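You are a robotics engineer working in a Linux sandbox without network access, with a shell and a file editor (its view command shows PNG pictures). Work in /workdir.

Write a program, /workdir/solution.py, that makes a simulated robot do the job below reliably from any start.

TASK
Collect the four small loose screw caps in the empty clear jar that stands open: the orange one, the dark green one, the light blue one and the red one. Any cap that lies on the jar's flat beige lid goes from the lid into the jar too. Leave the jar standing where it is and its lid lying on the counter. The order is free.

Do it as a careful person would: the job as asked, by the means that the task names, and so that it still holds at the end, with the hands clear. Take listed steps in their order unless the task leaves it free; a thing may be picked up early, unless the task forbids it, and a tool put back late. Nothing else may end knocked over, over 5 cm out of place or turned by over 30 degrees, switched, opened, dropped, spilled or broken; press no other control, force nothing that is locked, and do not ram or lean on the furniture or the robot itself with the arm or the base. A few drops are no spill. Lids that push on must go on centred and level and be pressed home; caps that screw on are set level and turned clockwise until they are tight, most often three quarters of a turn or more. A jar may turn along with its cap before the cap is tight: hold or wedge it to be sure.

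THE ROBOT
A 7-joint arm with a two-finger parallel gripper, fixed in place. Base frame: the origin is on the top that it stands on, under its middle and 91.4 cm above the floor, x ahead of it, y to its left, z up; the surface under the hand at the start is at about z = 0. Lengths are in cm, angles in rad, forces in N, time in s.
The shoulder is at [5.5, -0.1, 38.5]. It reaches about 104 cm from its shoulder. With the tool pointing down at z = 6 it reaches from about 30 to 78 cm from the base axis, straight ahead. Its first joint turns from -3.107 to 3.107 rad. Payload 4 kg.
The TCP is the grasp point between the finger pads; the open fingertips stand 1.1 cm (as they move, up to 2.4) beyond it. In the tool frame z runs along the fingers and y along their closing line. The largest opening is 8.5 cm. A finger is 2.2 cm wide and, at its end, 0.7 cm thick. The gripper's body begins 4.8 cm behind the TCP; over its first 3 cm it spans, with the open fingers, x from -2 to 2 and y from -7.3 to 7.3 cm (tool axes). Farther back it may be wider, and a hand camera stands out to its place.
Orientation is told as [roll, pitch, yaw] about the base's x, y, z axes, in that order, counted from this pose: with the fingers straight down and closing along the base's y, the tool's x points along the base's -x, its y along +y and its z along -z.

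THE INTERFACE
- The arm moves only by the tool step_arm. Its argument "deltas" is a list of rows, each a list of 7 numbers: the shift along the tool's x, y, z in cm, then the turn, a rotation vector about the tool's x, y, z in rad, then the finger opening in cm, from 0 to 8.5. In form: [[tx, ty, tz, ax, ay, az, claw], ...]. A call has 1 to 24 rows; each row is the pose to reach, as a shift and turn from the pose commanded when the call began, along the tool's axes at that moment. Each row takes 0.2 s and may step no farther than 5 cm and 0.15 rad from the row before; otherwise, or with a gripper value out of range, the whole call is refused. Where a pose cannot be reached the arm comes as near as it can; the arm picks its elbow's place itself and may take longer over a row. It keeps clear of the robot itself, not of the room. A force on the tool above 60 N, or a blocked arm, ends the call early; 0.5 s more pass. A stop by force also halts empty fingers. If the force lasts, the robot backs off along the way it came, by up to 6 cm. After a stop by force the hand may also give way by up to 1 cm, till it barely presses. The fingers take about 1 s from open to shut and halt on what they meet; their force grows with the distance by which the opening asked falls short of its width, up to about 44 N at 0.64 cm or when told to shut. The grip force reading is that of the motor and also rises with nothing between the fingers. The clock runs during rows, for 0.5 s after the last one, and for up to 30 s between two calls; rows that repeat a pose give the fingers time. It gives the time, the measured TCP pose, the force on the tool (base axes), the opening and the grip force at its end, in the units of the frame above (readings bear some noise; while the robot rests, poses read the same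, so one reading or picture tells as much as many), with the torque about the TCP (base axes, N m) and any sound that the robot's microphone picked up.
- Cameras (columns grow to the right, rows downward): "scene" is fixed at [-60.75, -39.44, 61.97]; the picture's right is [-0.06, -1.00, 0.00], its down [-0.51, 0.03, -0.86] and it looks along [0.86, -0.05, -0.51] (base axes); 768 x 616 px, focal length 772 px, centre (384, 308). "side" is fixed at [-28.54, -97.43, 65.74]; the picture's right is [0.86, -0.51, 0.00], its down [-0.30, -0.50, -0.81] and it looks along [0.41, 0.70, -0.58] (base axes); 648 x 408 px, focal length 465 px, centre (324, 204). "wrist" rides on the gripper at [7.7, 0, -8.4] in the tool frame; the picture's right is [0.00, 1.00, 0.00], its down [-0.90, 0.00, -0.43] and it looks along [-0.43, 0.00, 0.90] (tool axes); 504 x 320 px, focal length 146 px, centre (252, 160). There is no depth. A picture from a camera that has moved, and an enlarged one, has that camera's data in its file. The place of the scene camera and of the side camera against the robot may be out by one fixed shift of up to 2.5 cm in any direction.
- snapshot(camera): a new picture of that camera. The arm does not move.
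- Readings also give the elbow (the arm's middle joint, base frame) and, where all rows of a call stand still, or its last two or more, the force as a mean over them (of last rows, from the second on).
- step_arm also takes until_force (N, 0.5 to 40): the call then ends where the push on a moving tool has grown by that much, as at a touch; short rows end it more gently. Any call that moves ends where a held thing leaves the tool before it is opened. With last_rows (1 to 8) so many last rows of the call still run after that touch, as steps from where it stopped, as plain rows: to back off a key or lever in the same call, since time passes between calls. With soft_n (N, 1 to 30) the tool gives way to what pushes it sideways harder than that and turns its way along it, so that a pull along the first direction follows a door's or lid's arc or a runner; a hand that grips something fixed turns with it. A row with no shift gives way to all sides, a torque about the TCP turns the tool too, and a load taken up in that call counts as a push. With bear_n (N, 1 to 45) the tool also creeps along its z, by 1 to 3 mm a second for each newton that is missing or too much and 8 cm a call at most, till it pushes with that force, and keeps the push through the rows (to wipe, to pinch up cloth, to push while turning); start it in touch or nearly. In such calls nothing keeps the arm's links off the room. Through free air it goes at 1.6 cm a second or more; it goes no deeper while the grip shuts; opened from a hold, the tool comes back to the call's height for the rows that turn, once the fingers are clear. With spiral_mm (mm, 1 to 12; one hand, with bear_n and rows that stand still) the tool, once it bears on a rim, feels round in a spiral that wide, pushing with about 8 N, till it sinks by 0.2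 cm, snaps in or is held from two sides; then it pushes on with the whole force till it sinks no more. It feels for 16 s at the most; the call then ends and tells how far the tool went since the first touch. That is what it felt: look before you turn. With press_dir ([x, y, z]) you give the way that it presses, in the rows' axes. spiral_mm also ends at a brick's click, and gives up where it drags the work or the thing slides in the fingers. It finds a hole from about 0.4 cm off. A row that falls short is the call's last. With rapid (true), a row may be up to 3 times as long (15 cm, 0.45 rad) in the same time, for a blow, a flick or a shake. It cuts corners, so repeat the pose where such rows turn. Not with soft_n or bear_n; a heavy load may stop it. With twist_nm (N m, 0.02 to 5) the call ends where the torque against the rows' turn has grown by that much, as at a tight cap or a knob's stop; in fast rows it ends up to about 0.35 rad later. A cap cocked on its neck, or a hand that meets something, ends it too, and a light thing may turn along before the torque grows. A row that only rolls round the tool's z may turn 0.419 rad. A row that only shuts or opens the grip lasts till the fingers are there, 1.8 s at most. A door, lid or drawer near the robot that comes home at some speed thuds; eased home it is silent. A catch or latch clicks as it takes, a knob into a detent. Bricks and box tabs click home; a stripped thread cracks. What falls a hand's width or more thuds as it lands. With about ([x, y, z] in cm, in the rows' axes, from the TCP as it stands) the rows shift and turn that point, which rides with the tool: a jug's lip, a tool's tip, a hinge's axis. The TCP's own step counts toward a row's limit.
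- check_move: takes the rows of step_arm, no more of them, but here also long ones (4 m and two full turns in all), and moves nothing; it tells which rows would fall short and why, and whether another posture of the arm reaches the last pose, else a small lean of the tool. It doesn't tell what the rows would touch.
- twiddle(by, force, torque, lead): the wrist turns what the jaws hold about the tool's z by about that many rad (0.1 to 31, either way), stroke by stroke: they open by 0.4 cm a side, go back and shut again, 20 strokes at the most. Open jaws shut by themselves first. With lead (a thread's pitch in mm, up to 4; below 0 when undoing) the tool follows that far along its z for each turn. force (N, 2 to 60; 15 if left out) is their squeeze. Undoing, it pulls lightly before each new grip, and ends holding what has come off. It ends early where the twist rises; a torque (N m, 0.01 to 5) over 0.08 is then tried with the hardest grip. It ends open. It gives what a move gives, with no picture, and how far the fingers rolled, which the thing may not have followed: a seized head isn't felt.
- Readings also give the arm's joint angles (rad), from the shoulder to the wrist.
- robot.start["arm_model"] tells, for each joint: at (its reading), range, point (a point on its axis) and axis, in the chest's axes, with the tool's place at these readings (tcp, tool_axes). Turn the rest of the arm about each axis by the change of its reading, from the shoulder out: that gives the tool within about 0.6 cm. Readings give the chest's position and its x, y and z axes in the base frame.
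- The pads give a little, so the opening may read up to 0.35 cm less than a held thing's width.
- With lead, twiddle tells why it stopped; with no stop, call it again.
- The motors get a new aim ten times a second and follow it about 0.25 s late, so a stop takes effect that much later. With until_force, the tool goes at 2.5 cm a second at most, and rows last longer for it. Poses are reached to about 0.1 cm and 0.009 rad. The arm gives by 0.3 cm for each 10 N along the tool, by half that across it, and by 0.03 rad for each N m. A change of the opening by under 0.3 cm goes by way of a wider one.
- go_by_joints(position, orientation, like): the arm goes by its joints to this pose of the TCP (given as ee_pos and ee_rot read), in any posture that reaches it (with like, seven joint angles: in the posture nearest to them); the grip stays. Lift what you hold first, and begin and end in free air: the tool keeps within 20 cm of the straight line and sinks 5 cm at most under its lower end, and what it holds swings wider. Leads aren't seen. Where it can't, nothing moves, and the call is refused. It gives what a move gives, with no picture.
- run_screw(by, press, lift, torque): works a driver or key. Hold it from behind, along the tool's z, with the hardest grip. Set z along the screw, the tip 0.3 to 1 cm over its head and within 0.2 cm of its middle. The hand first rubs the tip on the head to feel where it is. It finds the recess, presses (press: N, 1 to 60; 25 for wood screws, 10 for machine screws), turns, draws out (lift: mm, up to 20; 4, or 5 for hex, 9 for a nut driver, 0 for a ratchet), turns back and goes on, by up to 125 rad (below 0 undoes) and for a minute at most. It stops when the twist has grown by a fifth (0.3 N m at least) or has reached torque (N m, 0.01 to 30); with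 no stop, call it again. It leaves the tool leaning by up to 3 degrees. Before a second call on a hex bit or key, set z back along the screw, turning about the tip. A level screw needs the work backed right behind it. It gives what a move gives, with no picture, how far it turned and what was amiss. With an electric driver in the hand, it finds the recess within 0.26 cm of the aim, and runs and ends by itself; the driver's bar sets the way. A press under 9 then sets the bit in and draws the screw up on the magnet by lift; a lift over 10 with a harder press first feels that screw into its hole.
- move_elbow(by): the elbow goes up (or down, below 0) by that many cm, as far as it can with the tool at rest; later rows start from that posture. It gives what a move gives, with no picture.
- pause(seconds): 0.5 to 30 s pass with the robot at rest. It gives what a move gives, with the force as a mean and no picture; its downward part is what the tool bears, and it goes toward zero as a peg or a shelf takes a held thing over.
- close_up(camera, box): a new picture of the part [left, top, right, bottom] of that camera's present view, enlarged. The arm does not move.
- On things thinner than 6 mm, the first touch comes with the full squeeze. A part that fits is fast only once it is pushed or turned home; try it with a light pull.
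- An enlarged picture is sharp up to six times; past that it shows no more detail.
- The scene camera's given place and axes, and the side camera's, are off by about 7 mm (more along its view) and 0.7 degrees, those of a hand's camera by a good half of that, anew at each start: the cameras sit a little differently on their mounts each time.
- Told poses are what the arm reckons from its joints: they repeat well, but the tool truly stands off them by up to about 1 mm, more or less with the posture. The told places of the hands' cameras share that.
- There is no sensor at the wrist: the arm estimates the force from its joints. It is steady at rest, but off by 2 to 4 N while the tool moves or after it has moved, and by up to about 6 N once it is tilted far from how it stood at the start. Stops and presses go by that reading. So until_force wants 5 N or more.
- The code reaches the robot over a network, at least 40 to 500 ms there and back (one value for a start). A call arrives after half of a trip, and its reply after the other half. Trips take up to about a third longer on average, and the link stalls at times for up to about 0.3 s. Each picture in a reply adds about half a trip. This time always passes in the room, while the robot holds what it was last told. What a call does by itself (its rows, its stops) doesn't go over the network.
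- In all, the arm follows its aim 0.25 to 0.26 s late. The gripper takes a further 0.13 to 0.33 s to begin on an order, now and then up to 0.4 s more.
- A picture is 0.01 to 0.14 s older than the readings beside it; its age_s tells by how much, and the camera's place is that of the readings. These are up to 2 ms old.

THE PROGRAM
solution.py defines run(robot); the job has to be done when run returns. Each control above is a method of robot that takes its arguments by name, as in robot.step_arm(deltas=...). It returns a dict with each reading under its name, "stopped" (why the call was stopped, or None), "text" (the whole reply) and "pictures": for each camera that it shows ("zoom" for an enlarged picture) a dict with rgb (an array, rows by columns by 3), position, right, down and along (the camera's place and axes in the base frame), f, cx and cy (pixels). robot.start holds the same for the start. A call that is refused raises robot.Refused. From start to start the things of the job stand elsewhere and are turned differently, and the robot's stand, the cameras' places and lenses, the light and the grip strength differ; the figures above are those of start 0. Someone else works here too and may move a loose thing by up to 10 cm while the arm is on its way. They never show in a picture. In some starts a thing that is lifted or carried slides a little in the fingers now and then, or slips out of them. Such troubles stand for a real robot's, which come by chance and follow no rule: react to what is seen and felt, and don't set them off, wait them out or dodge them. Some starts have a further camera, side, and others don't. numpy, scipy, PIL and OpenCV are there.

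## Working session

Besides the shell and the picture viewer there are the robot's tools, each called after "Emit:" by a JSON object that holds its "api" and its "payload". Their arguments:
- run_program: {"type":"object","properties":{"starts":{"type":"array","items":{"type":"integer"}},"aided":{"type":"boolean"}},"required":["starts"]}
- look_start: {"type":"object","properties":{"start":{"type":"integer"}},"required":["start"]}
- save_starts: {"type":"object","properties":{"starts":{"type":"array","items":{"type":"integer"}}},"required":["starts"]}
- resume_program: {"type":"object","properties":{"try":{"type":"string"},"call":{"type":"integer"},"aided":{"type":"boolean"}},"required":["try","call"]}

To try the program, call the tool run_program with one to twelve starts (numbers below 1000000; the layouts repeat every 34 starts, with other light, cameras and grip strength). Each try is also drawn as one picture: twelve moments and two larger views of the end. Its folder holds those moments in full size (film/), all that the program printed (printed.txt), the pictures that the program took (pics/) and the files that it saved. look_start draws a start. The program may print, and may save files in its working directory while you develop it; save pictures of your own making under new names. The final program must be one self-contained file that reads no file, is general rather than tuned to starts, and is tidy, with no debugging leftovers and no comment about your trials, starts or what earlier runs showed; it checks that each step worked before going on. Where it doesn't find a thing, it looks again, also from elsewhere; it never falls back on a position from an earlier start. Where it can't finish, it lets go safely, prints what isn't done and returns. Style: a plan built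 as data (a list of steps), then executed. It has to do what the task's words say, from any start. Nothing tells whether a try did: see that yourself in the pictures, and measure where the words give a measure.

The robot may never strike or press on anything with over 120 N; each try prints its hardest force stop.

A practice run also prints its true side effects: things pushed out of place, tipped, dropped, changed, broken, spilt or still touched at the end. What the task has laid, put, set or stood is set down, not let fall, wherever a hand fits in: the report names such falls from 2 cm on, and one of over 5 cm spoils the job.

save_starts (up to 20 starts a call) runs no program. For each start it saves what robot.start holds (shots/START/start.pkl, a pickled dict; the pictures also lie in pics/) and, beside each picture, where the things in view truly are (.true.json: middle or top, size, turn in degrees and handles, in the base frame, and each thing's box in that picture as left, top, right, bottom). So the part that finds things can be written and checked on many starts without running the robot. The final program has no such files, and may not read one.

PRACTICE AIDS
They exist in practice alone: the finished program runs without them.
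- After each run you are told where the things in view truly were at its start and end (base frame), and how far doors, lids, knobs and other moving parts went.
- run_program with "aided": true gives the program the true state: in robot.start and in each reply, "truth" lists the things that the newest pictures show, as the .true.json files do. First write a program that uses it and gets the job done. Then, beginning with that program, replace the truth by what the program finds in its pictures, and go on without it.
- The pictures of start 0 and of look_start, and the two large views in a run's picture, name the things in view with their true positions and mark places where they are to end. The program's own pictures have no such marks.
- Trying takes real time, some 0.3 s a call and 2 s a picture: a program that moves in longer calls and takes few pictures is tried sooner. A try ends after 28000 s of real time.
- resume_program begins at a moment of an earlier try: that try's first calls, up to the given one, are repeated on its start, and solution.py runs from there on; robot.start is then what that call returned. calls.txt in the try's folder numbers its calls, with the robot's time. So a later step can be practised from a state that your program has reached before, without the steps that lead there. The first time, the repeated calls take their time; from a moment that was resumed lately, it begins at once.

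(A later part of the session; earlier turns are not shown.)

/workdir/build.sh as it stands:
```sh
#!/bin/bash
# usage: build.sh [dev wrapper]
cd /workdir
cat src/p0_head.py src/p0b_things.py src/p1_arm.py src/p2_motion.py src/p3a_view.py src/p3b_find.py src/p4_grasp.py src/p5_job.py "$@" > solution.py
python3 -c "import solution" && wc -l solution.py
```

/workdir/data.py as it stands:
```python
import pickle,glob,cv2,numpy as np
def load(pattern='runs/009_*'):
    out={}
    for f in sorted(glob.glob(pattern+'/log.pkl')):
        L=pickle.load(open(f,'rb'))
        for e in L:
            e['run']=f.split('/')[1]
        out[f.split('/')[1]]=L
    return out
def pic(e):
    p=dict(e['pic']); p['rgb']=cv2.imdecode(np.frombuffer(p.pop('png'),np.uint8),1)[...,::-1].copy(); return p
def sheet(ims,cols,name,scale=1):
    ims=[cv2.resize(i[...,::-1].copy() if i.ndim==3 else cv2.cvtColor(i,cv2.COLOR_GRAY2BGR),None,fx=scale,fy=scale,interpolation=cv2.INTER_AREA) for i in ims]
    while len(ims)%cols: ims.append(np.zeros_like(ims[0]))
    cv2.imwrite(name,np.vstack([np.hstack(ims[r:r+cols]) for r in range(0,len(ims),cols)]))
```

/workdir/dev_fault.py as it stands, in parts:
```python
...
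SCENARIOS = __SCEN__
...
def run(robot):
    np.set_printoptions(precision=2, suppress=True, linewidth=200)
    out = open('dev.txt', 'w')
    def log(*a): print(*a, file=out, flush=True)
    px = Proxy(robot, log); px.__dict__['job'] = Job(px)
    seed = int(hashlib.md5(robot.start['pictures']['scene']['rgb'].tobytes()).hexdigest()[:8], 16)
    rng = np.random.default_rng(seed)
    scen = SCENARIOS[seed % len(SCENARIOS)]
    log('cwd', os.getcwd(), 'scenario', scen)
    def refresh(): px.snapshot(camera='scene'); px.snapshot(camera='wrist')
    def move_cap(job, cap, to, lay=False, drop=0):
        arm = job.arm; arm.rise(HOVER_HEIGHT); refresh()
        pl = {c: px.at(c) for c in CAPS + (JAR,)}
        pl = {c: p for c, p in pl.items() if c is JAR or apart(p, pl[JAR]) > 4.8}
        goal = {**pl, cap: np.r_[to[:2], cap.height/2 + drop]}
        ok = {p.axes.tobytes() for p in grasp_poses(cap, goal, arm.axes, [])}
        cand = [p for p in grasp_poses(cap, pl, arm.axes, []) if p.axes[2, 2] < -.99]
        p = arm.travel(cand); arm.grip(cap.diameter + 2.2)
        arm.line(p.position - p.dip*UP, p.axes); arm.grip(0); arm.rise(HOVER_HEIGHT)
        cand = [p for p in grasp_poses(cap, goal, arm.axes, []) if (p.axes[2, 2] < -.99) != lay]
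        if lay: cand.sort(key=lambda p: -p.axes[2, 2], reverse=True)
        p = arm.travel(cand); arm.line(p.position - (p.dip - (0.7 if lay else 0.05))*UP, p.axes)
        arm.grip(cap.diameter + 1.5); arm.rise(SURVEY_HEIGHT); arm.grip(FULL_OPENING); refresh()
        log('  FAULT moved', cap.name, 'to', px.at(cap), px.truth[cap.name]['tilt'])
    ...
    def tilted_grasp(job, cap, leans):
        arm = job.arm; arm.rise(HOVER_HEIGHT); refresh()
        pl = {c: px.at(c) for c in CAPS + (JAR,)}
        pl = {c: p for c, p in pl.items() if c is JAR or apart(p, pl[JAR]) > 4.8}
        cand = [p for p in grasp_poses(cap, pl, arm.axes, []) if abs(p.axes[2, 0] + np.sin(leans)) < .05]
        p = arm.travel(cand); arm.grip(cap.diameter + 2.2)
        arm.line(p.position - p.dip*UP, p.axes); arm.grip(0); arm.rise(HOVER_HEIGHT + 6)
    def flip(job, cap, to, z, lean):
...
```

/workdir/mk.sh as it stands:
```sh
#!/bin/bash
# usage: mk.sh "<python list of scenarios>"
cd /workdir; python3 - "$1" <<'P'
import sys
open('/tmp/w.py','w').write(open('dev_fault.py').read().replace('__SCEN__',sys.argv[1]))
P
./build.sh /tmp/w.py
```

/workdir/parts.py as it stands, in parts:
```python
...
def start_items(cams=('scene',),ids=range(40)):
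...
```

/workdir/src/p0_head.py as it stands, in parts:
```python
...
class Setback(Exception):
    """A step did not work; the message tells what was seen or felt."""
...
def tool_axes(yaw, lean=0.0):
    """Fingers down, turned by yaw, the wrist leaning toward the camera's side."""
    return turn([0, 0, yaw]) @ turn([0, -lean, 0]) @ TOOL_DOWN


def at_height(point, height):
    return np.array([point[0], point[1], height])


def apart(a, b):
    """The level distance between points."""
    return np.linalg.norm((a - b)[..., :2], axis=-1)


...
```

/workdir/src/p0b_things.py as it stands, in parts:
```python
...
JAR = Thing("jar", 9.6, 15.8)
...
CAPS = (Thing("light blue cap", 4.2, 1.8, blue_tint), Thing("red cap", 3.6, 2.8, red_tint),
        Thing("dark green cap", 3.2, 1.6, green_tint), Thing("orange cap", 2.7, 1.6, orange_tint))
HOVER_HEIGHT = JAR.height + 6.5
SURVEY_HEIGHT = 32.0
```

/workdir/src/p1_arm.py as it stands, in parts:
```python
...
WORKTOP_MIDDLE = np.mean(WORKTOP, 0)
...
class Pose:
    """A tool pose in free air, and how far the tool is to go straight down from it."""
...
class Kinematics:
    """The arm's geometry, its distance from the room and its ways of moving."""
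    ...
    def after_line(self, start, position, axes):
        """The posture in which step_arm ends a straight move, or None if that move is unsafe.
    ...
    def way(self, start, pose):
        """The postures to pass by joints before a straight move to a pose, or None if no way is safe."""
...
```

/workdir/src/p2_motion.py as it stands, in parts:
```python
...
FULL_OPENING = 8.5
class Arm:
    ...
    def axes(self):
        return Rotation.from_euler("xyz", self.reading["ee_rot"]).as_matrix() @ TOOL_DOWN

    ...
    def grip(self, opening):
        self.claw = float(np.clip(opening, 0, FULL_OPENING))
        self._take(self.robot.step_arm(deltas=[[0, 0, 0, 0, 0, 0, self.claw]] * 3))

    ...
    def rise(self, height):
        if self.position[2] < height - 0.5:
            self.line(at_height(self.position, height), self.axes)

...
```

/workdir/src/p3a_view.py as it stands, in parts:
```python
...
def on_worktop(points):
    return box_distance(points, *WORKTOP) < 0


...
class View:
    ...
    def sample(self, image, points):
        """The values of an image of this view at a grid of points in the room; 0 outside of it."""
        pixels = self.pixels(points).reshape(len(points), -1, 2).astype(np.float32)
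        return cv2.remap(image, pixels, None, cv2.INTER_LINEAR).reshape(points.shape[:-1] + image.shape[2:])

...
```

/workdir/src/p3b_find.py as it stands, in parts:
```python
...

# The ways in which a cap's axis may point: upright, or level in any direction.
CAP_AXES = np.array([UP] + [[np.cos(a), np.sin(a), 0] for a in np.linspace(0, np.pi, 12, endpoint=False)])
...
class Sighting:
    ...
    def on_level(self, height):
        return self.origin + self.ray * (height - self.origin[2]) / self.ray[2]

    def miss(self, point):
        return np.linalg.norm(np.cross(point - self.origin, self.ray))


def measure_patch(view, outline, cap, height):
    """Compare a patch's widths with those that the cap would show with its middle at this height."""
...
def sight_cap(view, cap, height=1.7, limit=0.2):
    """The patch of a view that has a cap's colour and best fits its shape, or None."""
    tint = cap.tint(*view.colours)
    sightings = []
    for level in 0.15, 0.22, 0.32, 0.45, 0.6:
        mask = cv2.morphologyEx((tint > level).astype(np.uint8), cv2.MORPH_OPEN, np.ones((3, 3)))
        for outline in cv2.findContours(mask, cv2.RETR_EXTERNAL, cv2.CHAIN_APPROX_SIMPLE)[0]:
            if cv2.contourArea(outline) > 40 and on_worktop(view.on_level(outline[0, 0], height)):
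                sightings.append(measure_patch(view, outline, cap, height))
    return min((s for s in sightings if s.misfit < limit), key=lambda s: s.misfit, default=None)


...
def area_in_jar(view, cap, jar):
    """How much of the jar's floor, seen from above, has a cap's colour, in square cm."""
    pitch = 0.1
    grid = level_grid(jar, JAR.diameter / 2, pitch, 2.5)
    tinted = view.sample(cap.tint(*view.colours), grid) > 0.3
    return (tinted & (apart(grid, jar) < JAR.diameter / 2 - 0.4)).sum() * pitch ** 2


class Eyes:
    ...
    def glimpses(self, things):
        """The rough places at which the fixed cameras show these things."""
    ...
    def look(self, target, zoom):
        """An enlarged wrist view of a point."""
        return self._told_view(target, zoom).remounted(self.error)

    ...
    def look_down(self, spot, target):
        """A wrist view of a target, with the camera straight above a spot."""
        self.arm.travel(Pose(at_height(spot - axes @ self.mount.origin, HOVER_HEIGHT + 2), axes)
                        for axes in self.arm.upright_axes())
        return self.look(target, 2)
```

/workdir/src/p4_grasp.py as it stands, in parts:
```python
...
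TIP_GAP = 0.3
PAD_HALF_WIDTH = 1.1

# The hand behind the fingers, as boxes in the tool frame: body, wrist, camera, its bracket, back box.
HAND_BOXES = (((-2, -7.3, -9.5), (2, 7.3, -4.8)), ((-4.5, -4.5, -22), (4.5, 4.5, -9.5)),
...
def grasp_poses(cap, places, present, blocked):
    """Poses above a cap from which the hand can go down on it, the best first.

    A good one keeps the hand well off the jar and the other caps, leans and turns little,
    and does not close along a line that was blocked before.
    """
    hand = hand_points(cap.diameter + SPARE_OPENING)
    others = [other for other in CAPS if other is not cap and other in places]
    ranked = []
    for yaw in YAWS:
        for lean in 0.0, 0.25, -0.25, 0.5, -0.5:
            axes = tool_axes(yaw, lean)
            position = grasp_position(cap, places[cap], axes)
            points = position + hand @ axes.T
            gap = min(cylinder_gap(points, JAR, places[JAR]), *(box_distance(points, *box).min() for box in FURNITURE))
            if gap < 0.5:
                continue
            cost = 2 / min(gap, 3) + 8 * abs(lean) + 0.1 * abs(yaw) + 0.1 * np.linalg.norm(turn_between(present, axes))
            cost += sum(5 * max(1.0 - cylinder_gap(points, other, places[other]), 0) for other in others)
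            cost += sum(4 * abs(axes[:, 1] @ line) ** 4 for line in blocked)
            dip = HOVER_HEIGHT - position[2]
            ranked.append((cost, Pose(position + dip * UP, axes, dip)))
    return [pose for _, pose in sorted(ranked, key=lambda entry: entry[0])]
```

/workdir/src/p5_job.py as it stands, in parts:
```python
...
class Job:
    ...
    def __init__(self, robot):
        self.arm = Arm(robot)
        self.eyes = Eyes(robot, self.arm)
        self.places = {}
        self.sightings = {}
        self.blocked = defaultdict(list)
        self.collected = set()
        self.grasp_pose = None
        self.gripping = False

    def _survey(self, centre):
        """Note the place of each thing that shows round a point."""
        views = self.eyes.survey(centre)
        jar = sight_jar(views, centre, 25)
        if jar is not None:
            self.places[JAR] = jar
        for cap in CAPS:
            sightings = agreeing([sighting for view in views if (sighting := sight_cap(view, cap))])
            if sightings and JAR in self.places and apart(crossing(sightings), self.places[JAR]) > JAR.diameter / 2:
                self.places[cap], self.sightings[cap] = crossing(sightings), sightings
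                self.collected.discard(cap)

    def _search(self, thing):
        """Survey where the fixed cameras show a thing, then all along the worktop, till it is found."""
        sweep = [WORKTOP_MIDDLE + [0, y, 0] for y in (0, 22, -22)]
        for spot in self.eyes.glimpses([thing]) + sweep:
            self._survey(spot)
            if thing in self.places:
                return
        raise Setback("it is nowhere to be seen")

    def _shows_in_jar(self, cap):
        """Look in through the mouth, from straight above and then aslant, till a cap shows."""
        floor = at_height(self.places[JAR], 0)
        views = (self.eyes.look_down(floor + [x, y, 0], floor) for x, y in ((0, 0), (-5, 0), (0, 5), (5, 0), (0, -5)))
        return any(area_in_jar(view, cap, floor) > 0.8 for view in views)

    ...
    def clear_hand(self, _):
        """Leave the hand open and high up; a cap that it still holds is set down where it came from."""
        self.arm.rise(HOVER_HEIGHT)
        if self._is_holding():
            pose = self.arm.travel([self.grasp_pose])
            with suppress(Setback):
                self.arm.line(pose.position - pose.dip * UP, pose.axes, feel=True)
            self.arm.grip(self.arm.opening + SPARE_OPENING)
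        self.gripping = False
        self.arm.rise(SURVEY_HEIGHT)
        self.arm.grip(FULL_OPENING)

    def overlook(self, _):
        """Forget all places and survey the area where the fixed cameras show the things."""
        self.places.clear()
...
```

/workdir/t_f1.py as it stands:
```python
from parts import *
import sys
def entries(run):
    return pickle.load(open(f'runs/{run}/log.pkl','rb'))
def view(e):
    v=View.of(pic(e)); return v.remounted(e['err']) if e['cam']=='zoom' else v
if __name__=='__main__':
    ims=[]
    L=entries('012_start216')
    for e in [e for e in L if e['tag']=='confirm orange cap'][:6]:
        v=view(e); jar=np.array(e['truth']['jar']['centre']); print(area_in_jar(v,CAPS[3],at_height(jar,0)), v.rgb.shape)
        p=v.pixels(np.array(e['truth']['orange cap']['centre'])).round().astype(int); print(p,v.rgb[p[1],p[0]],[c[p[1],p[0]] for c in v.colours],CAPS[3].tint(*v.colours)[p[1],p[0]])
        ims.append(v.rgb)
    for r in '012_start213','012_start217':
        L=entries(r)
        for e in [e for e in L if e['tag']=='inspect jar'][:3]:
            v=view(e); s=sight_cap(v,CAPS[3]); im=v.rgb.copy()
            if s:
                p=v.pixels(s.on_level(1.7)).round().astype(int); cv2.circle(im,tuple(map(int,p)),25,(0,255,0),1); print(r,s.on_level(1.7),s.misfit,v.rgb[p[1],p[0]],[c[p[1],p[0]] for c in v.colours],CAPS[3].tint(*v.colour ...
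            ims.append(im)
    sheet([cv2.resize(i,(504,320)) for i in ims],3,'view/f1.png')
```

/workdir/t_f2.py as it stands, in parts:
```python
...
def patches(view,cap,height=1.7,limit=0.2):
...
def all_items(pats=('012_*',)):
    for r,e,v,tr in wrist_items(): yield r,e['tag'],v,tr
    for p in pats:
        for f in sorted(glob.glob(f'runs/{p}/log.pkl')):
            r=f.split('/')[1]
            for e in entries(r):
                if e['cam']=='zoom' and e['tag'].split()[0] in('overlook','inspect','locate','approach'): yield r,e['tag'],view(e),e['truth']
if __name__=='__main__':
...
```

Emit:
{"api": "run_program", "payload": {"starts": [218,219,220,221], "aided": true}}

```text
start 218: the program ran to its end; ended at 499 s after 290 calls; force stops 0; side effects: none; picture: runs/013_start218/film.png
truly, at the start (base frame, cm): orange bottle cap middle [3.0, -37.0, 2.3], turned -90.0 degrees; clear jar middle [1.0, -52.0, 7.9], turned -90.0 degrees; lid middle [3.0, -33.2, 2.3], turned -90.0 degrees; lid middle [-6.0, -42.0, 0.9], turned -90.0 degrees; lid middle [0.0, -64.0, 1.4], turned -90.0 degrees; kettle lid middle [33.0, -28.6, 21.5], turned to -0.0 degrees (shut 0.0, open 82.0); lid middle [41.5, -50.0, 15.4], turned -90.0 degrees; kettle switch middle [23.3, -33.8, 3.8], turned to 0.0 degrees (shut 0.0, open 14.0); kettle middle [33.0, -31.4, 11.4], turned -90.0 degrees
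truly, at the end (base frame, cm): orange bottle cap middle [-1.7, -50.5, 1.2], turned 48.0 degrees; clear jar middle [1.0, -52.0, 7.9], turned -90.0 degrees; lid middle [2.8, -49.9, 2.2], turned -54.0 degrees; lid middle [2.3, -53.7, 1.3], turned 46.0 degrees; lid middle [0.9, -51.3, 3.4], turned -71.0 degrees; kitchen scale tare button middle [14.4, -62.5, 1.9], slid to -0.0 (shut 0.0, open 0.2); slice of bread middle [16.9, -77.0, 1.9]; kitchen scale middle [23.0, -57.0, 0.9], turned -90.0 degrees; bread board middle [17.0, -77.0, 0.6], turned -90.0 degrees; lid middle [3.0, -35.0, 0.7], turned -90.0 degrees
truly, parts that move: kettle lid turns from 0 (shut) to 82 (open) degrees: -0 at the start, -0 to -0 on the way, -0 at the end; kettle switch turns from 0 (shut) to 14 (open) degrees: 0 at the start, 0 to 0 on the way, 0 at the end; kitchen scale tare button slides from 0 (shut) to 2 (open) mm: -0 at the start, -0 to -0 on the way, -0 at the end; toaster cancel button slides from 0 (shut) to 2 (open) mm: -0 at the start, -0 to -0 on the way, -0 at the end; toaster browning dial turns from 0 (shut) to 250 (open) degrees: 100 at the start, 100 to 100 on the way, 100 at the end; toaster lever slides from 0 (shut) to 76 (open) mm: -0 at the start, -0 to -0 on the way, -0 at the end

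start 219: the program ran to its end; ended at 250 s after 169 calls; force stops 0; side effects: none; picture: runs/013_start219/film.png
truly, at the start (base frame, cm): orange bottle cap middle [3.0, -37.0, 2.3], turned -90.0 degrees; clear jar middle [1.0, -52.0, 7.9], turned -90.0 degrees; lid middle [3.0, -33.2, 2.3], turned -90.0 degrees; lid middle [-6.0, -42.0, 0.9], turned -90.0 degrees; lid middle [0.0, -64.0, 1.4], turned -90.0 degrees; kettle lid middle [33.0, -28.6, 21.5], turned to -0.0 degrees (shut 0.0, open 82.0); lid middle [3.0, -35.0, 0.8], turned -90.0 degrees
truly, at the end (base frame, cm): orange bottle cap middle [2.9, -49.8, 1.7], turned 130.0 degrees; clear jar middle [1.0, -52.0, 7.9], turned -90.0 degrees; lid middle [-1.5, -51.1, 1.2], turned -26.0 degrees; lid middle [2.2, -53.8, 1.3], turned 38.0 degrees; lid middle [0.3, -51.6, 3.5], turned -81.0 degrees; kitchen scale tare button middle [14.4, -62.5, 1.9], slid to -0.0 (shut 0.0, open 0.2); slice of bread middle [16.9, -77.0, 1.9]; kitchen scale middle [23.0, -57.0, 0.9], turned -90.0 degrees; bread board middle [17.0, -77.0, 0.6], turned -90.0 degrees; lid middle [3.0, -35.0, 0.7], turned -90.0 degrees
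truly, parts that move: kettle lid turns from 0 (shut) to 82 (open) degrees: -0 at the start, -0 to -0 on the way, -0 at the end; kettle switch turns from 0 (shut) to 14 (open) degrees: 0 at the start, 0 to 0 on the way, 0 at the end; kitchen scale tare button slides from 0 (shut) to 2 (open) mm: -0 at the start, -0 to -0 on the way, -0 at the end; toaster cancel button slides from 0 (shut) to 2 (open) mm: -0 at the start, -0 to -0 on the way, -0 at the end; toaster browning dial turns from 0 (shut) to 250 (open) degrees: 100 at the start, 100 to 100 on the way, 100 at the end

start 220: the program ran to its end; ended at 189 s after 147 calls; force stops 0; side effects: none; picture: runs/013_start220/film.png
truly, at the start (base frame, cm): orange bottle cap middle [3.0, -32.0, 2.3], turned -90.0 degrees; clear jar middle [1.0, -47.0, 7.9], turned -90.0 degrees; lid middle [3.0, -28.2, 2.3], turned -90.0 degrees; lid middle [-6.0, -37.0, 0.9], turned -90.0 degrees; lid middle [0.0, -59.0, 1.4], turned -90.0 degrees
truly, at the end (base frame, cm): orange bottle cap middle [-0.9, -49.1, 1.9], turned -89.0 degrees; clear jar middle [1.0, -47.0, 7.9], turned -90.0 degrees; lid middle [1.2, -44.3, 2.0], turned -46.0 degrees; lid middle [2.6, -48.1, 1.3], turned 50.0 degrees; lid middle [-1.0, -45.6, 2.2], turned 62.0 degrees; kitchen scale tare button middle [14.4, -57.5, 1.9], slid to -0.0 (shut 0.0, open 0.2); slice of bread middle [16.9, -72.0, 1.9]; kitchen scale middle [23.0, -52.0, 0.9], turned -90.0 degrees; bread board middle [17.0, -72.0, 0.6], turned -90.0 degrees; lid middle [3.0, -30.0, 0.7], turned -90.0 degrees; lid middle [41.5, -45.0, 15.4], turned -90.0 degrees
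truly, parts that move: kettle lid turns from 0 (shut) to 82 (open) degrees: -0 at the start, -0 to -0 on the way, -0 at the end; kettle switch turns from 0 (shut) to 14 (open) degrees: 0 at the start, 0 to 0 on the way, 0 at the end; kitchen scale tare button slides from 0 (shut) to 2 (open) mm: -0 at the start, -0 to -0 on the way, -0 at the end; toaster cancel button slides from 0 (shut) to 2 (open) mm: -0 at the start, -0 to -0 on the way, -0 at the end; toaster browning dial turns from 0 (shut) to 250 (open) degrees: 100 at the start, 100 to 100 on the way, 100 at the end

start 221: the program ran to its end; ended at 326 s after 222 calls; force stops 0; side effects: none; picture: runs/013_start221/film.png
truly, at the start (base frame, cm): orange bottle cap middle [3.0, -37.0, 2.3], turned -90.0 degrees; clear jar middle [1.0, -52.0, 7.9], turned -90.0 degrees; lid middle [3.0, -33.2, 2.3], turned -90.0 degrees; lid middle [-6.0, -42.0, 0.9], turned -90.0 degrees; lid middle [0.0, -64.0, 1.4], turned -90.0 degrees; lid middle [3.0, -35.0, 0.8], turned -90.0 degrees; kettle lid middle [33.0, -28.6, 21.5], turned to -0.0 degrees (shut 0.0, open 82.0); kitchen scale tare button middle [14.4, -62.5, 1.9], slid to -0.0 (shut 0.0, open 0.2); kettle switch middle [23.3, -33.8, 3.8], turned to 0.0 degrees (shut 0.0, open 14.0); kitchen scale middle [23.0, -57.0, 0.9], turned -90.0 degrees; kettle middle [33.0, -31.4, 11.4], turned -90.0 degrees; lid middle [41.5, -50.0, 15.4], turned -90.0 degrees
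truly, at the end (base frame, cm): orange bottle cap middle [2.6, -49.6, 1.2], turned -138.0 degrees; clear jar middle [1.0, -52.0, 7.9], turned -90.0 degrees; lid middle [-1.3, -51.9, 2.0], turned -112.0 degrees; lid middle [2.0, -53.7, 1.3], turned 37.0 degrees; lid middle [9.8, -53.7, 1.4], turned -10.0 degrees; kitchen scale tare button middle [14.4, -62.5, 1.9], slid to -0.0 (shut 0.0, open 0.2); slice of bread middle [16.9, -77.0, 1.9]; kitchen scale middle [23.0, -57.0, 0.9], turned -90.0 degrees; bread board middle [17.0, -77.0, 0.6], turned -90.0 degrees; lid middle [3.0, -35.0, 0.7], turned -90.0 degrees
truly, parts that move: kettle lid turns from 0 (shut) to 82 (open) degrees: -0 at the start, -0 to -0 on the way, -0 at the end; kitchen scale tare button slides from 0 (shut) to 2 (open) mm: -0 at the start, -0 to -0 on the way, -0 at the end; kettle switch turns from 0 (shut) to 14 (open) degrees: 0 at the start, 0 to 0 on the way, 0 at the end; toaster browning dial turns from 0 (shut) to 250 (open) degrees: 100 at the start, 100 to 100 on the way, 100 at the end; plate drawer slides from 0 (shut) to 450 (open) mm: 0 at the start, 0 to 0 on the way, 0 at the end; toaster lever slides from 0 (shut) to 76 (open) mm: -0 at the start, -0 to -0 on the way, -0 at the end; toaster cancel button slides from 0 (shut) to 2 (open) mm: -0 at the start, -0 to -0 on the way, -0 at the end
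```

```bash
cd /workdir; for s in 218 219 220 221; do echo "=== $s"; grep -E 'FAULT|END|:|Error' runs/013_start$s/dev.txt | grep -vE '^[0-9]+s|heard' | cut -c1-190 | head -12; done
```

```text
=== 218
cwd /workdir/runs/013_start218 scenario {'kind': 'flipjar', 'n': 4}
  FAULT flipped light blue cap to [  2.3 -53.7   1.3] 180
approach red cap: the arm fell short of its pose
clear_hand: the arm fell short of its pose
clear_hand: the arm fell short of its pose
  FAULT flipped dark green cap to [  2.8 -49.9   2.2] 122
  FAULT flipped orange cap to [ -1.6 -50.6   1.2] 180
inspect jar: a cap shows outside the jar
approach orange cap: it is no longer at its place
approach orange cap: it is no longer at its place
approach orange cap: it is no longer at its place
approach orange cap: it is no longer at its place
=== 219
cwd /workdir/runs/013_start219 scenario {'kind': 'flipjar', 'n': 4}
  FAULT flipped light blue cap to [  2.1 -53.7   1.3] 180
approach red cap: the arm fell short of its pose
clear_hand: the arm fell short of its pose
clear_hand: the arm fell short of its pose
  FAULT flipped dark green cap to [ -1.5 -51.1   1.2] 0
  FAULT flipped orange cap to [  2.9 -49.8   1.7] 90
END {'light blue cap': 'in', 'red cap': 'in', 'dark green cap': 'in', 'orange cap': 'in'}
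=== 220
cwd /workdir/runs/013_start220 scenario {'kind': 'flipjar', 'n': 4}
  FAULT flipped light blue cap to [  1.8 -47.7   1.3] 180
  FAULT flipped red cap to [ -1.1 -45.8   2.2] 90
  FAULT flipped dark green cap to [  1.1 -44.4   2. ] 90
  FAULT flipped orange cap to [ -0.9 -49.1   1.9] 46
END {'light blue cap': 'in', 'red cap': 'in', 'dark green cap': 'in', 'orange cap': 'in'}
=== 221
cwd /workdir/runs/013_start221 scenario {'kind': 'flipjar', 'n': 4}
  FAULT flipped light blue cap to [  2.  -53.7   1.3] 180
approach red cap: the arm fell short of its pose
clear_hand: the arm fell short of its pose
clear_hand: the arm fell short of its pose
  FAULT flipped dark green cap to [ -1.2 -51.6   2. ] 90
  FAULT flipped orange cap to [  2.6 -49.6   1.2] 0
approach red cap: the arm has no safe way there
approach red cap: the arm has no safe way there
approach orange cap: it is no longer at its place
approach red cap: the arm has no safe way there
approach red cap: the arm has no safe way there
```

```bash
cd /workdir; cat > t_f3.py <<'EOF'
from t_f1 import *
ims=[]
for s in 218,219,220,221:
    L=[e for e in entries(f'013_start{s}') if e['tag']=='jardata']
    for k in range(0,len(L),10):
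        e=L[k+1]; tr=e['truth']; jar=at_height(np.array(tr['jar']['centre']),0)
        print(s,k//10)
        for c in CAPS:
            inj=apart(np.array(tr[c.name]['centre']),jar)<4.8
            print('   ',c.name[:6],'IN ' if inj else 'out',tr[c.name]['tilt'] if inj else '',np.array([area_in_jar(view(x),c,jar) for x in L[k:k+10:2]]),np.array([area_in_jar(view(x),c,jar) for x in L[k+1:k+10:2]]))
        if k>=len(L)-10 or k==0: ims.append(view(e).rgb)
sheet([cv2.resize(i,(504,320)) for i in ims],3,'view/f1.png')
EOF
python3 t_f3.py
```

```text
218 0
    light  IN  180 [13.82 14.08 14.29  8.21  8.63] [13.48 13.94 14.    5.66  8.59]
    red ca out  [0. 0. 0. 0. 0.] [0. 0. 0. 0. 0.]
    dark g out  [0. 0. 0. 0. 0.] [0. 0. 0. 0. 0.]
    orange out  [0.09 0.   0.   0.   0.  ] [0.1 0.  0.  0.  0. ]
218 1
    light  IN  180 [13.75 14.12 14.14  7.81  8.49] [13.44 14.03 13.8   4.93  8.16]
    red ca out  [0. 0. 0. 0. 0.] [0. 0. 0. 0. 0.]
    dark g IN  122 [8.39 8.66 4.1  4.47 8.84] [8.38 8.72 4.32 4.69 8.73]
    orange out  [0.11 0.   0.   0.   0.  ] [0.15 0.   0.   0.   0.  ]
218 2
    light  IN  180 [13.86 14.08 14.08  9.    8.51] [13.51 13.84 13.83  5.3   8.09]
    red ca out  [2.01 0.   0.85 0.63 2.34] [2.46 0.   1.24 0.99 1.92]
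    dark g IN  122 [8.44 8.32 4.07 4.97 8.87] [8.35 8.62 4.31 5.13 8.8 ]
    orange IN  180 [0.08 0.67 0.   0.   0.01] [0.5  0.7  0.33 0.3  1.29]
219 0
    light  IN  180 [13.71 13.88 14.18  7.39 10.06] [13.42 13.73 13.88  4.6   9.85]
    red ca out  [0. 0. 0. 0. 0.] [0. 0. 0. 0. 0.]
    dark g out  [0. 0. 0. 0. 0.] [0.   0.02 0.   0.   0.  ]
    orange out  [0. 0. 0. 0. 0.] [0. 0. 0. 0. 0.]
219 1
    light  IN  180 [13.63 13.89 14.2   6.85  9.77] [13.3  13.78 13.86  4.05  9.34]
    red ca out  [0. 0. 0. 0. 0.] [0. 0. 0. 0. 0.]
    dark g IN  0 [2.08 3.28 2.07 0.95 5.89] [1.27 3.44 1.33 0.86 5.03]
    orange out  [0. 0. 0. 0. 0.] [0. 0. 0. 0. 0.]
219 2
    light  IN  180 [13.74 14.   13.99  6.98  9.86] [13.39 13.71 13.72  4.4   9.55]
    red ca out  [0. 0. 0. 0. 0.] [0. 0. 0. 0. 0.]
    dark g IN  0 [2.39 3.43 2.08 0.58 5.82] [1.4  3.6  1.23 0.83 4.89]
    orange IN  90 [4.42 4.6  2.2  2.24 5.04] [4.42 4.86 2.64 2.67 4.99]
220 0
    light  IN  180 [13.83 13.79 14.09  9.44 12.28] [13.33 13.58 13.62  6.55 12.09]
    red ca out  [0. 0. 0. 0. 0.] [0. 0. 0. 0. 0.]
    dark g out  [0. 0. 0. 0. 0.] [0.   0.   0.05 0.05 0.  ]
    orange out  [0. 0. 0. 0. 0.] [0.   0.   0.   0.16 0.  ]
220 1
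    light  IN  180 [13.49 13.37 13.64  7.1  11.28] [13.13 13.39 13.58  5.45 11.07]
    red ca IN  90 [9.5  5.1  7.86 8.61 9.19] [9.74 5.22 7.81 9.47 9.54]
    dark g out  [0. 0. 0. 0. 0.] [0.   0.   0.09 0.22 0.  ]
    orange out  [0. 0. 0. 0. 0.] [0. 0. 0. 0. 0.]
220 2
    light  IN  180 [13.81 13.56 14.11  8.01 10.23] [13.38 13.5  13.73  5.25  9.8 ]
    red ca IN  90 [8.82 4.72 7.05 8.28 8.33] [9.29 4.87 7.18 9.12 9.47]
    dark g IN  90 [4.96 4.79 2.03 4.67 5.22] [4.88 4.96 2.06 4.86 5.18]
    orange out  [0. 0. 0. 0. 0.] [0.   0.   0.   0.07 0.  ]
220 3
    light  IN  180 [13.96 13.42 14.1   6.99 10.25] [13.42 13.46 13.77  5.99  9.9 ]
    red ca IN  90 [8.96 5.2  7.08 8.45 8.66] [9.43 5.46 7.01 9.02 9.69]
    dark g IN  92 [5.13 4.7  2.15 5.07 5.24] [5.04 4.9  2.11 5.27 5.19]
    orange IN  46 [5.69 2.27 5.63 5.24 1.96] [5.72 2.68 5.79 5.61 2.46]
221 0
    light  IN  180 [13.56 13.89 14.08  5.38  8.28] [13.29 13.53 13.71  3.58  8.25]
    red ca out  [0. 0. 0. 0. 0.] [0. 0. 0. 0. 0.]
    dark g out  [0.   0.01 0.   0.   0.  ] [0.   0.03 0.   0.   0.  ]
    orange out  [0. 0. 0. 0. 0.] [0.   0.   0.06 0.26 0.  ]
221 1
    light  IN  180 [13.68 13.8  14.16  4.71  8.66] [13.36 13.62 13.7   3.3   8.61]
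    red ca out  [0. 0. 0. 0. 0.] [0. 0. 0. 0. 0.]
    dark g IN  90 [5.01 4.07 4.97 3.75 4.45] [4.82 4.02 4.79 4.87 4.86]
    orange out  [0. 0. 0. 0. 0.] [0.   0.   0.11 0.22 0.  ]
221 2
    light  IN  180 [13.7  13.77 14.    5.09  8.09] [13.33 13.61 13.63  3.27  8.05]
    red ca out  [0. 0. 0. 0. 0.] [0. 0. 0. 0. 0.]
    dark g IN  90 [5.03 3.69 5.01 3.43 4.57] [4.81 3.76 4.93 4.97 4.77]
    orange IN  0 [4.94 5.31 3.   1.83 5.55] [4.81 5.55 3.13 3.   5.46]
```

View /workdir/view/f1.png

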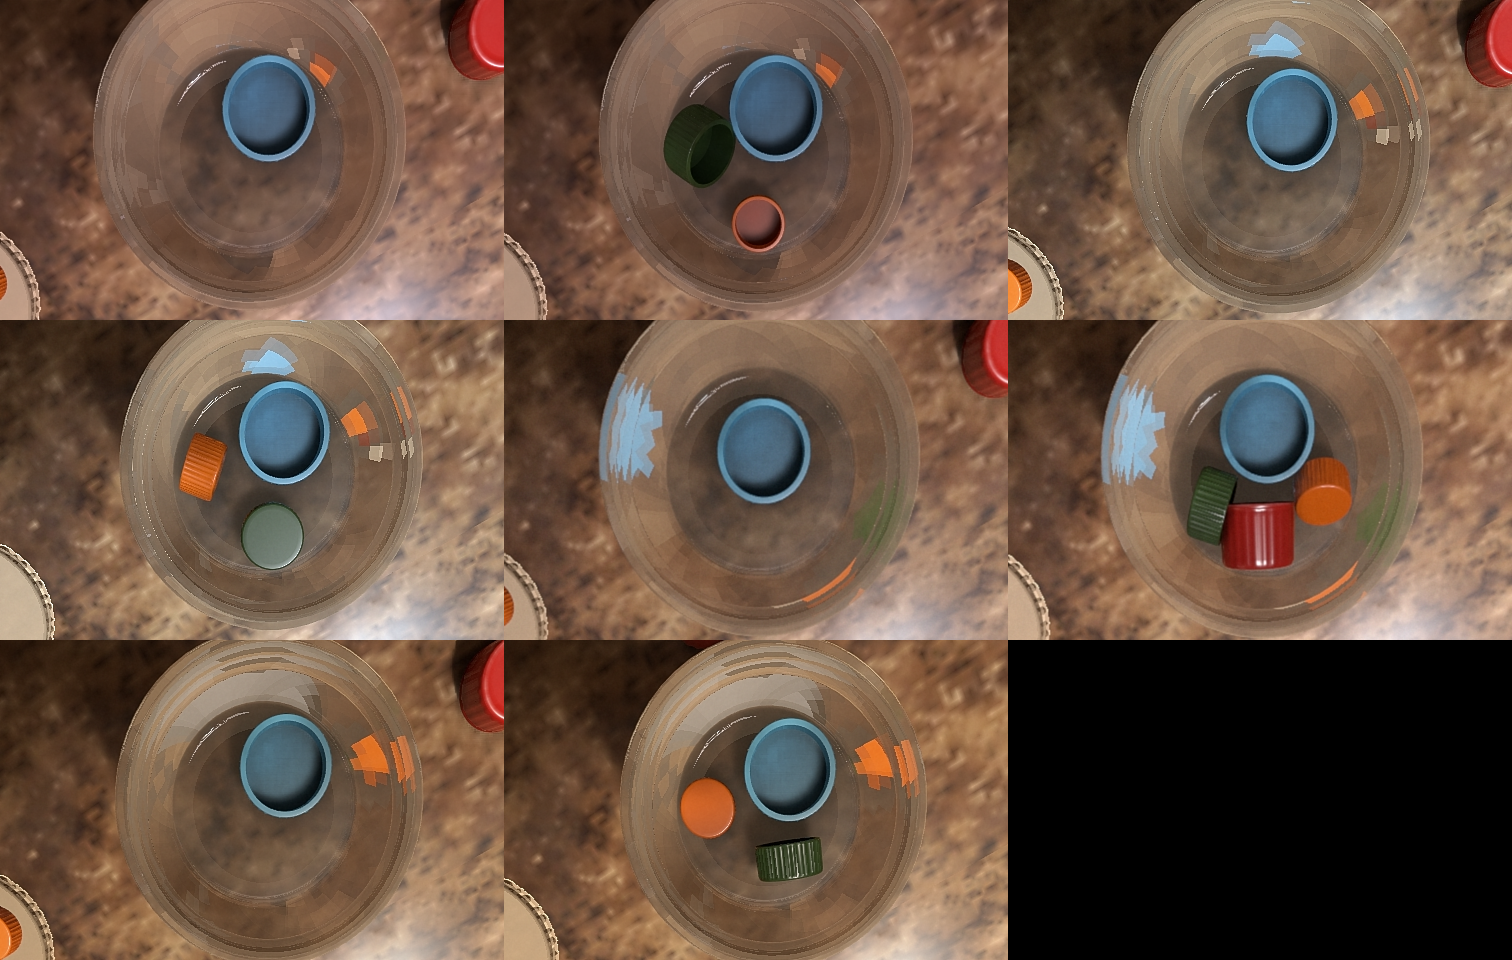

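```bash
cd /workdir; nproc; cat > t_map.py <<'EOF'
from parts import *
import sys,time
from multiprocessing import Pool
def one(a):
    i,dy,ci,x,y=a; cap=CAPS[ci]
    st=pickle.load(open(f'shots/{i}/start.pkl','rb')); K=Kinematics(st); q=np.array(st['joint angles'])
    jar=np.array([1,-52+dy,7.9]); p=np.array([x,y+dy,cap.height/2])
    if apart(p,jar)<4.8+cap.diameter/2+.2: return '#'
    pose=Pose(np.array([0,-52+dy,32.]),tool_axes(0)); w=K.way(q,pose)
    q=K.after_line(w[-1] if w else q,pose.position,pose.axes)
    c=grasp_poses(cap,{cap:p,JAR:jar},tool_axes(0),[])
    if not c: return 'G'
    for k,pose in enumerate(c):
        if K.way(q,pose) is not None:
            l=np.arccos(min(1,-pose.axes[2,2])); return '.' if l<.05 else str(int(round(l*10)))
    return 'X'
if __name__=='__main__':
    xs=np.arange(-16,17,2); ys=np.arange(-76,-23,2)
    with Pool() as P:
        cols=[]
        for i,dy,ci in (0,0,1),(7,-5,1),(1,5,3):
            R=P.map(one,[(i,dy,ci,x,y) for y in ys for x in xs],chunksize=4)
            cols.append([''.join(r+' ' for r in R[k*len(xs):(k+1)*len(xs)]) for k in range(len(ys))])
        for k,y in enumerate(ys): print(y,*(c[k]+' |' for c in cols))
EOF
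time OMP_NUM_THREADS=1 OPENBLAS_NUM_THREADS=1 python3 t_map.py
```

```text
2
-76 3 3 3 3 3 3 3 3 3 3 3 3 3 3 3 3 3  | 5 5 5 5 5 5 5 5 5 5 5 5 5 5 5 5 5  | 3 3 3 3 3 . . . . . . . . . . . 3  |
-74 3 3 3 3 3 3 3 3 3 3 3 3 3 3 3 3 3  | 5 5 5 5 3 3 3 3 3 3 3 3 3 3 3 5 5  | 3 . . . . . . . . . . . . . . . 3  |
-72 3 3 3 3 3 3 3 3 3 . . . . . 3 3 3  | 3 3 3 3 3 3 3 3 3 3 3 3 3 3 3 3 5  | . . . . . . . . . . . . . . . . 3  |
-70 3 3 3 . . . . . . . . . . . . . 3  | 3 3 3 3 3 3 3 3 3 3 3 3 3 3 3 3 3  | . . . . . . . . . . . . . . . . 3  |
-68 . . . . . . . . . . . . . . . . 3  | 3 3 3 3 3 3 3 3 3 3 3 3 3 3 3 3 3  | . . . . . . . . . . . . . . . . 3  |
-66 . . . . . . . . . . . . . . . . 3  | 3 3 3 3 3 . . . . . . . . . . . 3  | . . . . . . . . . . . . . . . . 3  |
-64 . . . . . . . . . . . . . . . . 3  | 3 . . . . . . . . . . . . . . . 3  | . . . . . . . . . . . . . . . . 3  |
-62 . . . . . . 3 3 3 3 3 3 . . . . 3  | . . . . . . 3 X X X 3 3 . . . . 3  | . . . . . . 3 3 3 3 3 3 . . . . 3  |
-60 . . . . . 3 3 5 X 5 X 3 3 . . . 3  | . . . . . 3 3 X X X X 3 3 . . . 3  | . . . . . 3 3 5 5 5 5 3 3 . . . 3  |
-58 . . . . 3 3 5 # # # # X 3 3 . . 3  | . . . . 3 3 5 # # # # X 3 3 . . 3  | . . . . 3 3 5 5 # # 5 5 3 3 . . 3  |
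-56 . . . . 3 5 # # # # # # G 3 3 5 3  | . . . . 3 5 # # # # # # G 3 3 3 3  | . . . . 3 5 5 # # # # G G 3 3 3 3  |
-54 . . . 3 3 5 # # # # # # G G G G G  | . . . 3 3 5 # # # # # # G G G G G  | . . . 3 3 5 # # # # # # G G 3 G G  |
-52 . . . 3 3 5 # # # # # # G G G G G  | . . . 3 3 5 # # # # # # G G G G G  | . . . 3 3 5 # # # # # # G G G G G  |
-50 . . . 3 3 5 # # # # # # G G G G G  | . . . 3 3 5 # # # # # # G G G G G  | . . . 3 3 5 # # # # # # G G 3 G G  |
-48 . . . . 3 5 # # # # # # G 3 3 5 3  | . . . . 3 5 # # # # # # G 3 3 5 3  | . . . . 3 5 5 # # # # G G 3 3 3 3  |
-46 . . . . 3 3 5 # # # # 5 3 3 . . 3  | . . . . 3 3 5 # # # # X 3 3 . . 3  | . . . . 3 3 5 5 # # 5 5 3 3 . . 3  |
-44 . . . . . 3 3 5 5 5 5 3 3 . . . 3  | . . . . . 3 3 5 5 5 5 3 3 . . . 3  | . . . . . 3 3 5 5 5 5 3 3 . . . 3  |
-42 . . . . . . 3 3 3 3 3 3 . . . . 3  | . . . . . . 3 3 3 3 3 3 . . . . 3  | . . . . . . 3 3 3 3 3 3 . . . . 3  |
-40 . . . . . . . . . . . . . . . . 3  | . . . . . . . . . . . . . . . . 3  | . . . . . . . . . . . . . . . . 3  |
-38 . . . . . . . . . . . . . . . . 3  | . . . . . . . . . . . . . . . . 3  | . . . . . . . . . . . . . . . . 3  |
-36 . . . . . . . . . . . . . . . . 3  | . . . . . . . . . . . . . . . . 3  | . . . . . . . . . . . . . . . . 3  |
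-34 . . . . . . . . . . . . . . . . 3  | . . . . . . . . . . . . . . . . 3  | . . . . . . . . . . . . . . . . 3  |
-32 . . . . . . . . . . . . . . . . 3  | . . . . . . . . . . . . . . . . 3  | . . . . . . . . . . . . . . . . 3  |
-30 . . . . . . . . . . . . . . . . 3  | . . . . . . . . . . . . . . . 3 3  | . . . . . . . . . 3 3 3 3 3 . . 3  |
-28 . . . . . . . . . . . . . . . . 3  | . . . . . . . . . . . . . . . 3 3  | . . . . . . 3 3 3 3 3 3 3 3 3 3 3  |
-26 . . . . . . . . . . . . . . . . 3  | . . . . . . . . . . . . . . 3 3 3  | . . . . 3 3 3 3 3 3 3 3 3 3 3 3 5  |
-24 . . . . . . . 3 3 3 3 3 3 3 3 3 3  | . . . . . . . . . . . . . . 3 3 3  | 3 3 3 3 3 3 3 3 3 3 3 3 3 3 3 5 5  |
real	9m6.346s
user	17m31.667s
sys	0m0.680s
```

```bash
cd /workdir; python3 - <<'EOF'
import re
def sub(f,a,b):
    s=open(f).read(); assert s.count(a)==1,(f,a,s.count(a)); open(f,'w').write(s.replace(a,b))
sub('src/p3b_find.py','''    """The patch of a view that has a cap's colour and best fits its shape, or None."""
    tint = cap.tint(*view.colours)
    sightings = []
    for level in 0.15, 0.22, 0.32, 0.45, 0.6:
        mask = cv2.morphologyEx((tint > level).astype(np.uint8), cv2.MORPH_OPEN, np.ones((3, 3)))
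        for outline in cv2.findContours(mask, cv2.RETR_EXTERNAL, cv2.CHAIN_APPROX_SIMPLE)[0]:
            if cv2.contourArea(outline) > 40 and on_worktop(view.on_level(outline[0, 0], height)):
                sightings.append(measure_patch(view, outline, cap, height))
''','''    """The patch of a view that has a core of a cap's colour and best fits its shape, or None."""
    tint = cap.tint(*view.colours)
    sightings = []
    for level in 0.15, 0.22, CLEAR_TINT, 0.45, 0.6:
        mask = cv2.morphologyEx((tint > level).astype(np.uint8), cv2.MORPH_OPEN, np.ones((3, 3)))
        for outline in cv2.findContours(mask, cv2.RETR_EXTERNAL, cv2.CHAIN_APPROX_SIMPLE)[0]:
            left, top, width, depth = cv2.boundingRect(outline)
            core = (tint[top:top + depth, left:left + width] > CLEAR_TINT).mean()
            if core > 0.1 and cv2.contourArea(outline) > 40 and on_worktop(view.on_level(outline[0, 0], height)):
                sightings.append(measure_patch(view, outline, cap, height))
''')
sub('src/p3b_find.py','''view.sample(cap.tint(*view.colours), grid) > 0.3''','''view.sample(cap.tint(*view.colours), grid) > CLEAR_TINT''')
sub('src/p3b_find.py','''# The ways in which a cap's axis may point''','''CLEAR_TINT = 0.3  # wood, crust and the counter's specks stay below this

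# The ways in which a cap's axis may point''')
sub('src/p3b_find.py','''        return self.look(target, 2)''','''        return self.look(target, 3)''')
sub('src/p4_grasp.py','''        for lean in 0.0, 0.25, -0.25, 0.5, -0.5:''','''        for lean in LEANS:''')
sub('src/p4_grasp.py','''PAD_HALF_WIDTH = 1.1
''','''PAD_HALF_WIDTH = 1.1
LEANS = np.linspace(-0.5, 0.5, 9)
''')
sub('src/p5_job.py','''        self.collected = set()
''','''        self.released = set()
        self.collected = set()
''')
sub('src/p5_job.py','''                self.collected.discard(cap)
''','''                self.released.discard(cap)
                self.collected.discard(cap)
''')
sub('src/p5_job.py','''    def _search(self, thing):
        """Survey where the fixed cameras show a thing, then all along the worktop, till it is found."""
        sweep = [WORKTOP_MIDDLE + [0, y, 0] for y in (0, 22, -22)]
        for spot in self.eyes.glimpses([thing]) + sweep:
            self._survey(spot)
            if thing in self.places:
                return
        raise Setback("it is nowhere to be seen")
''','''    def _search(self, thing):
        """Survey where the fixed cameras show a thing, then all along the worktop; tell whether it was found."""
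        sweep = [WORKTOP_MIDDLE + [0, y, 0] for y in (0, 22, -22)]
        for spot in self.eyes.glimpses([thing]) + sweep:
            self._survey(spot)
            if thing in self.places:
                return True
        return False
''')
sub('src/p5_job.py','''area_in_jar(view, cap, floor) > 0.8''','''area_in_jar(view, cap, floor) > 0.6''')
sub('src/p5_job.py','''        if thing in self.places:
            return
        if thing is not JAR and self._shows_in_jar(thing):
            self.collected.add(thing)
        else:
            self._search(thing)
''','''        """Find a thing on the worktop. A cap that is not there may already be in the jar."""
        if thing in self.places or self._search(thing):
            return
        if thing is JAR or not self._shows_in_jar(thing):
            if thing not in self.released:
                raise Setback("it is nowhere to be seen")
            print(f"The {thing.name} went in at the jar's mouth and shows nowhere, so it is taken to be in the jar.")
        self.collected.add(thing)
''')
sub('src/p5_job.py','''        self.gripping = False
        self.arm.rise(SURVEY_HEIGHT)
''','''            self.arm.rise(HOVER_HEIGHT)
        self.gripping = False
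''')
sub('src/p5_job.py','''        self.arm.grip(FULL_OPENING)
        self.gripping = False
''','''        self.arm.grip(FULL_OPENING)
        self.gripping = False
        self.released.add(cap)
''')
EOF
./build.sh
cat > t_f4.py <<'EOF'
from t_f2 import *
N=Counter(); bad=[]
for r,tag,v,tr in all_items(('012_*','013_*')):
    if tag.split()[0] not in('survey','near','end','overlook','inspect','locate','approach'): continue
    jar=np.array(tr['jar']['centre'])
    for c in CAPS:
        if c.name not in tr: continue
        p=np.array(tr[c.name]['centre']); s=sight_cap(v,c); old=[x[0] for x in patches(v,c) if x[0].miss(p)<1.2]
        out=apart(p,jar)>4.8
        if s is not None and s.miss(p)>1.2 and (out or s.miss(p)>3): N['false']+=1; bad.append((r,tag,c.name,s.on_level(1.7),p,s.misfit))
        elif out and old: N['hit' if s else 'lost']+=1
print(N)
for b in bad[:15]: print(b)
N=Counter()
for i,cam,v,tr in start_items(('scene','side')):
    for c in CAPS:
        if c.name in tr:
            s=sight_cap(v,c); N[cam,c.name,'none' if s is None else 'ok' if s.miss(np.array(tr[c.name]['centre']))<3.5 else 'false']+=1
print(sorted(N.items()))
EOF
python3 t_f4.py
```

```text
858 solution.py
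Counter({'hit': 620, 'false': 1})
('012_start214', 'locate jar', 'dark green cap', array([  8.78, -70.14,   1.7 ]), array([  3. , -33.2,   2.3]), np.float64(0.1576796990457675))
[(('scene', 'dark green cap', 'ok'), 40), (('scene', 'light blue cap', 'ok'), 40), (('scene', 'orange cap', 'ok'), 40), (('scene', 'red cap', 'ok'), 40), (('side', 'dark green cap', 'ok'), 40), (('side', 'light blue cap', 'ok'), 40), (('side', 'orange cap', 'none'), 1), (('side', 'orange cap', 'ok'), 39), (('side', 'red cap', 'ok'), 40)]
```

```bash
cd /workdir; sed -i 's/xs=np.arange(-16,17,2); ys=np.arange(-76,-23,2)/xs=np.arange(-5,8,2); ys=np.arange(-63,-57,1)/' t_map.py; time OMP_NUM_THREADS=1 OPENBLAS_NUM_THREADS=1 python3 t_map.py; python3 -c "
from parts import *
K=Kinematics(pickle.load(open('shots/0/start.pkl','rb'))); print(K.reach,K.wrist,K.points[1],K.low,K.high)"
```

```text
-63 . 1 1 1 1 1 .  | . 1 1 1 1 1 .  | . 1 1 1 1 1 .  |
-62 1 1 3 3 3 1 1  | 1 1 1 1 3 1 1  | 1 1 3 3 3 1 1  |
-61 1 3 3 4 3 3 1  | 1 3 X X 3 3 1  | 1 3 3 4 3 3 1  |
-60 3 4 4 4 4 4 3  | 3 3 X X X 3 3  | 3 4 4 4 4 4 3  |
-59 3 4 4 X 4 4 4  | 3 X X X X X 3  | 3 4 5 5 5 4 4  |
-58 4 5 # # # 4 4  | 4 X # # # X X  | 4 5 # # # 5 4  |
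73.5196578772638 [  0.02  -0.   -30.95] [ 5.49 -0.15 38.48] [-3.05 -2.2  -3.05  0.03 -3.05 -2.04 -3.05] [3.05 2.2  3.05 2.53 3.05 2.04 3.05]
real	0m39.729s
user	1m16.657s
sys	0m0.095s
```

```bash
cd /workdir; python3 - <<'EOF'
s=open('dev_fault.py').read()
s=s.replace("scen = SCENARIOS[seed % len(SCENARIOS)]","scen = SCENARIOS[int(os.getcwd().split('start')[-1]) % len(SCENARIOS)]")
s=s.replace("arm.grip(0); arm.rise(HOVER_HEIGHT + 6)","arm.grip(0); arm.rise(HOVER_HEIGHT)")
open('dev_fault.py','w').write(s)
EOF
./mk.sh "[dict(kind='move',to='free',n=4,noside=1),dict(kind='move',to='jar',n=3),dict(kind='move',to='lid',n=3),dict(kind='flip',lean=1.0,n=3),dict(kind='jar',at='carry',d=(1.5,9),n=2),dict(kind='stop',n=2,noside=1)]"
```

```text
993 solution.py
```

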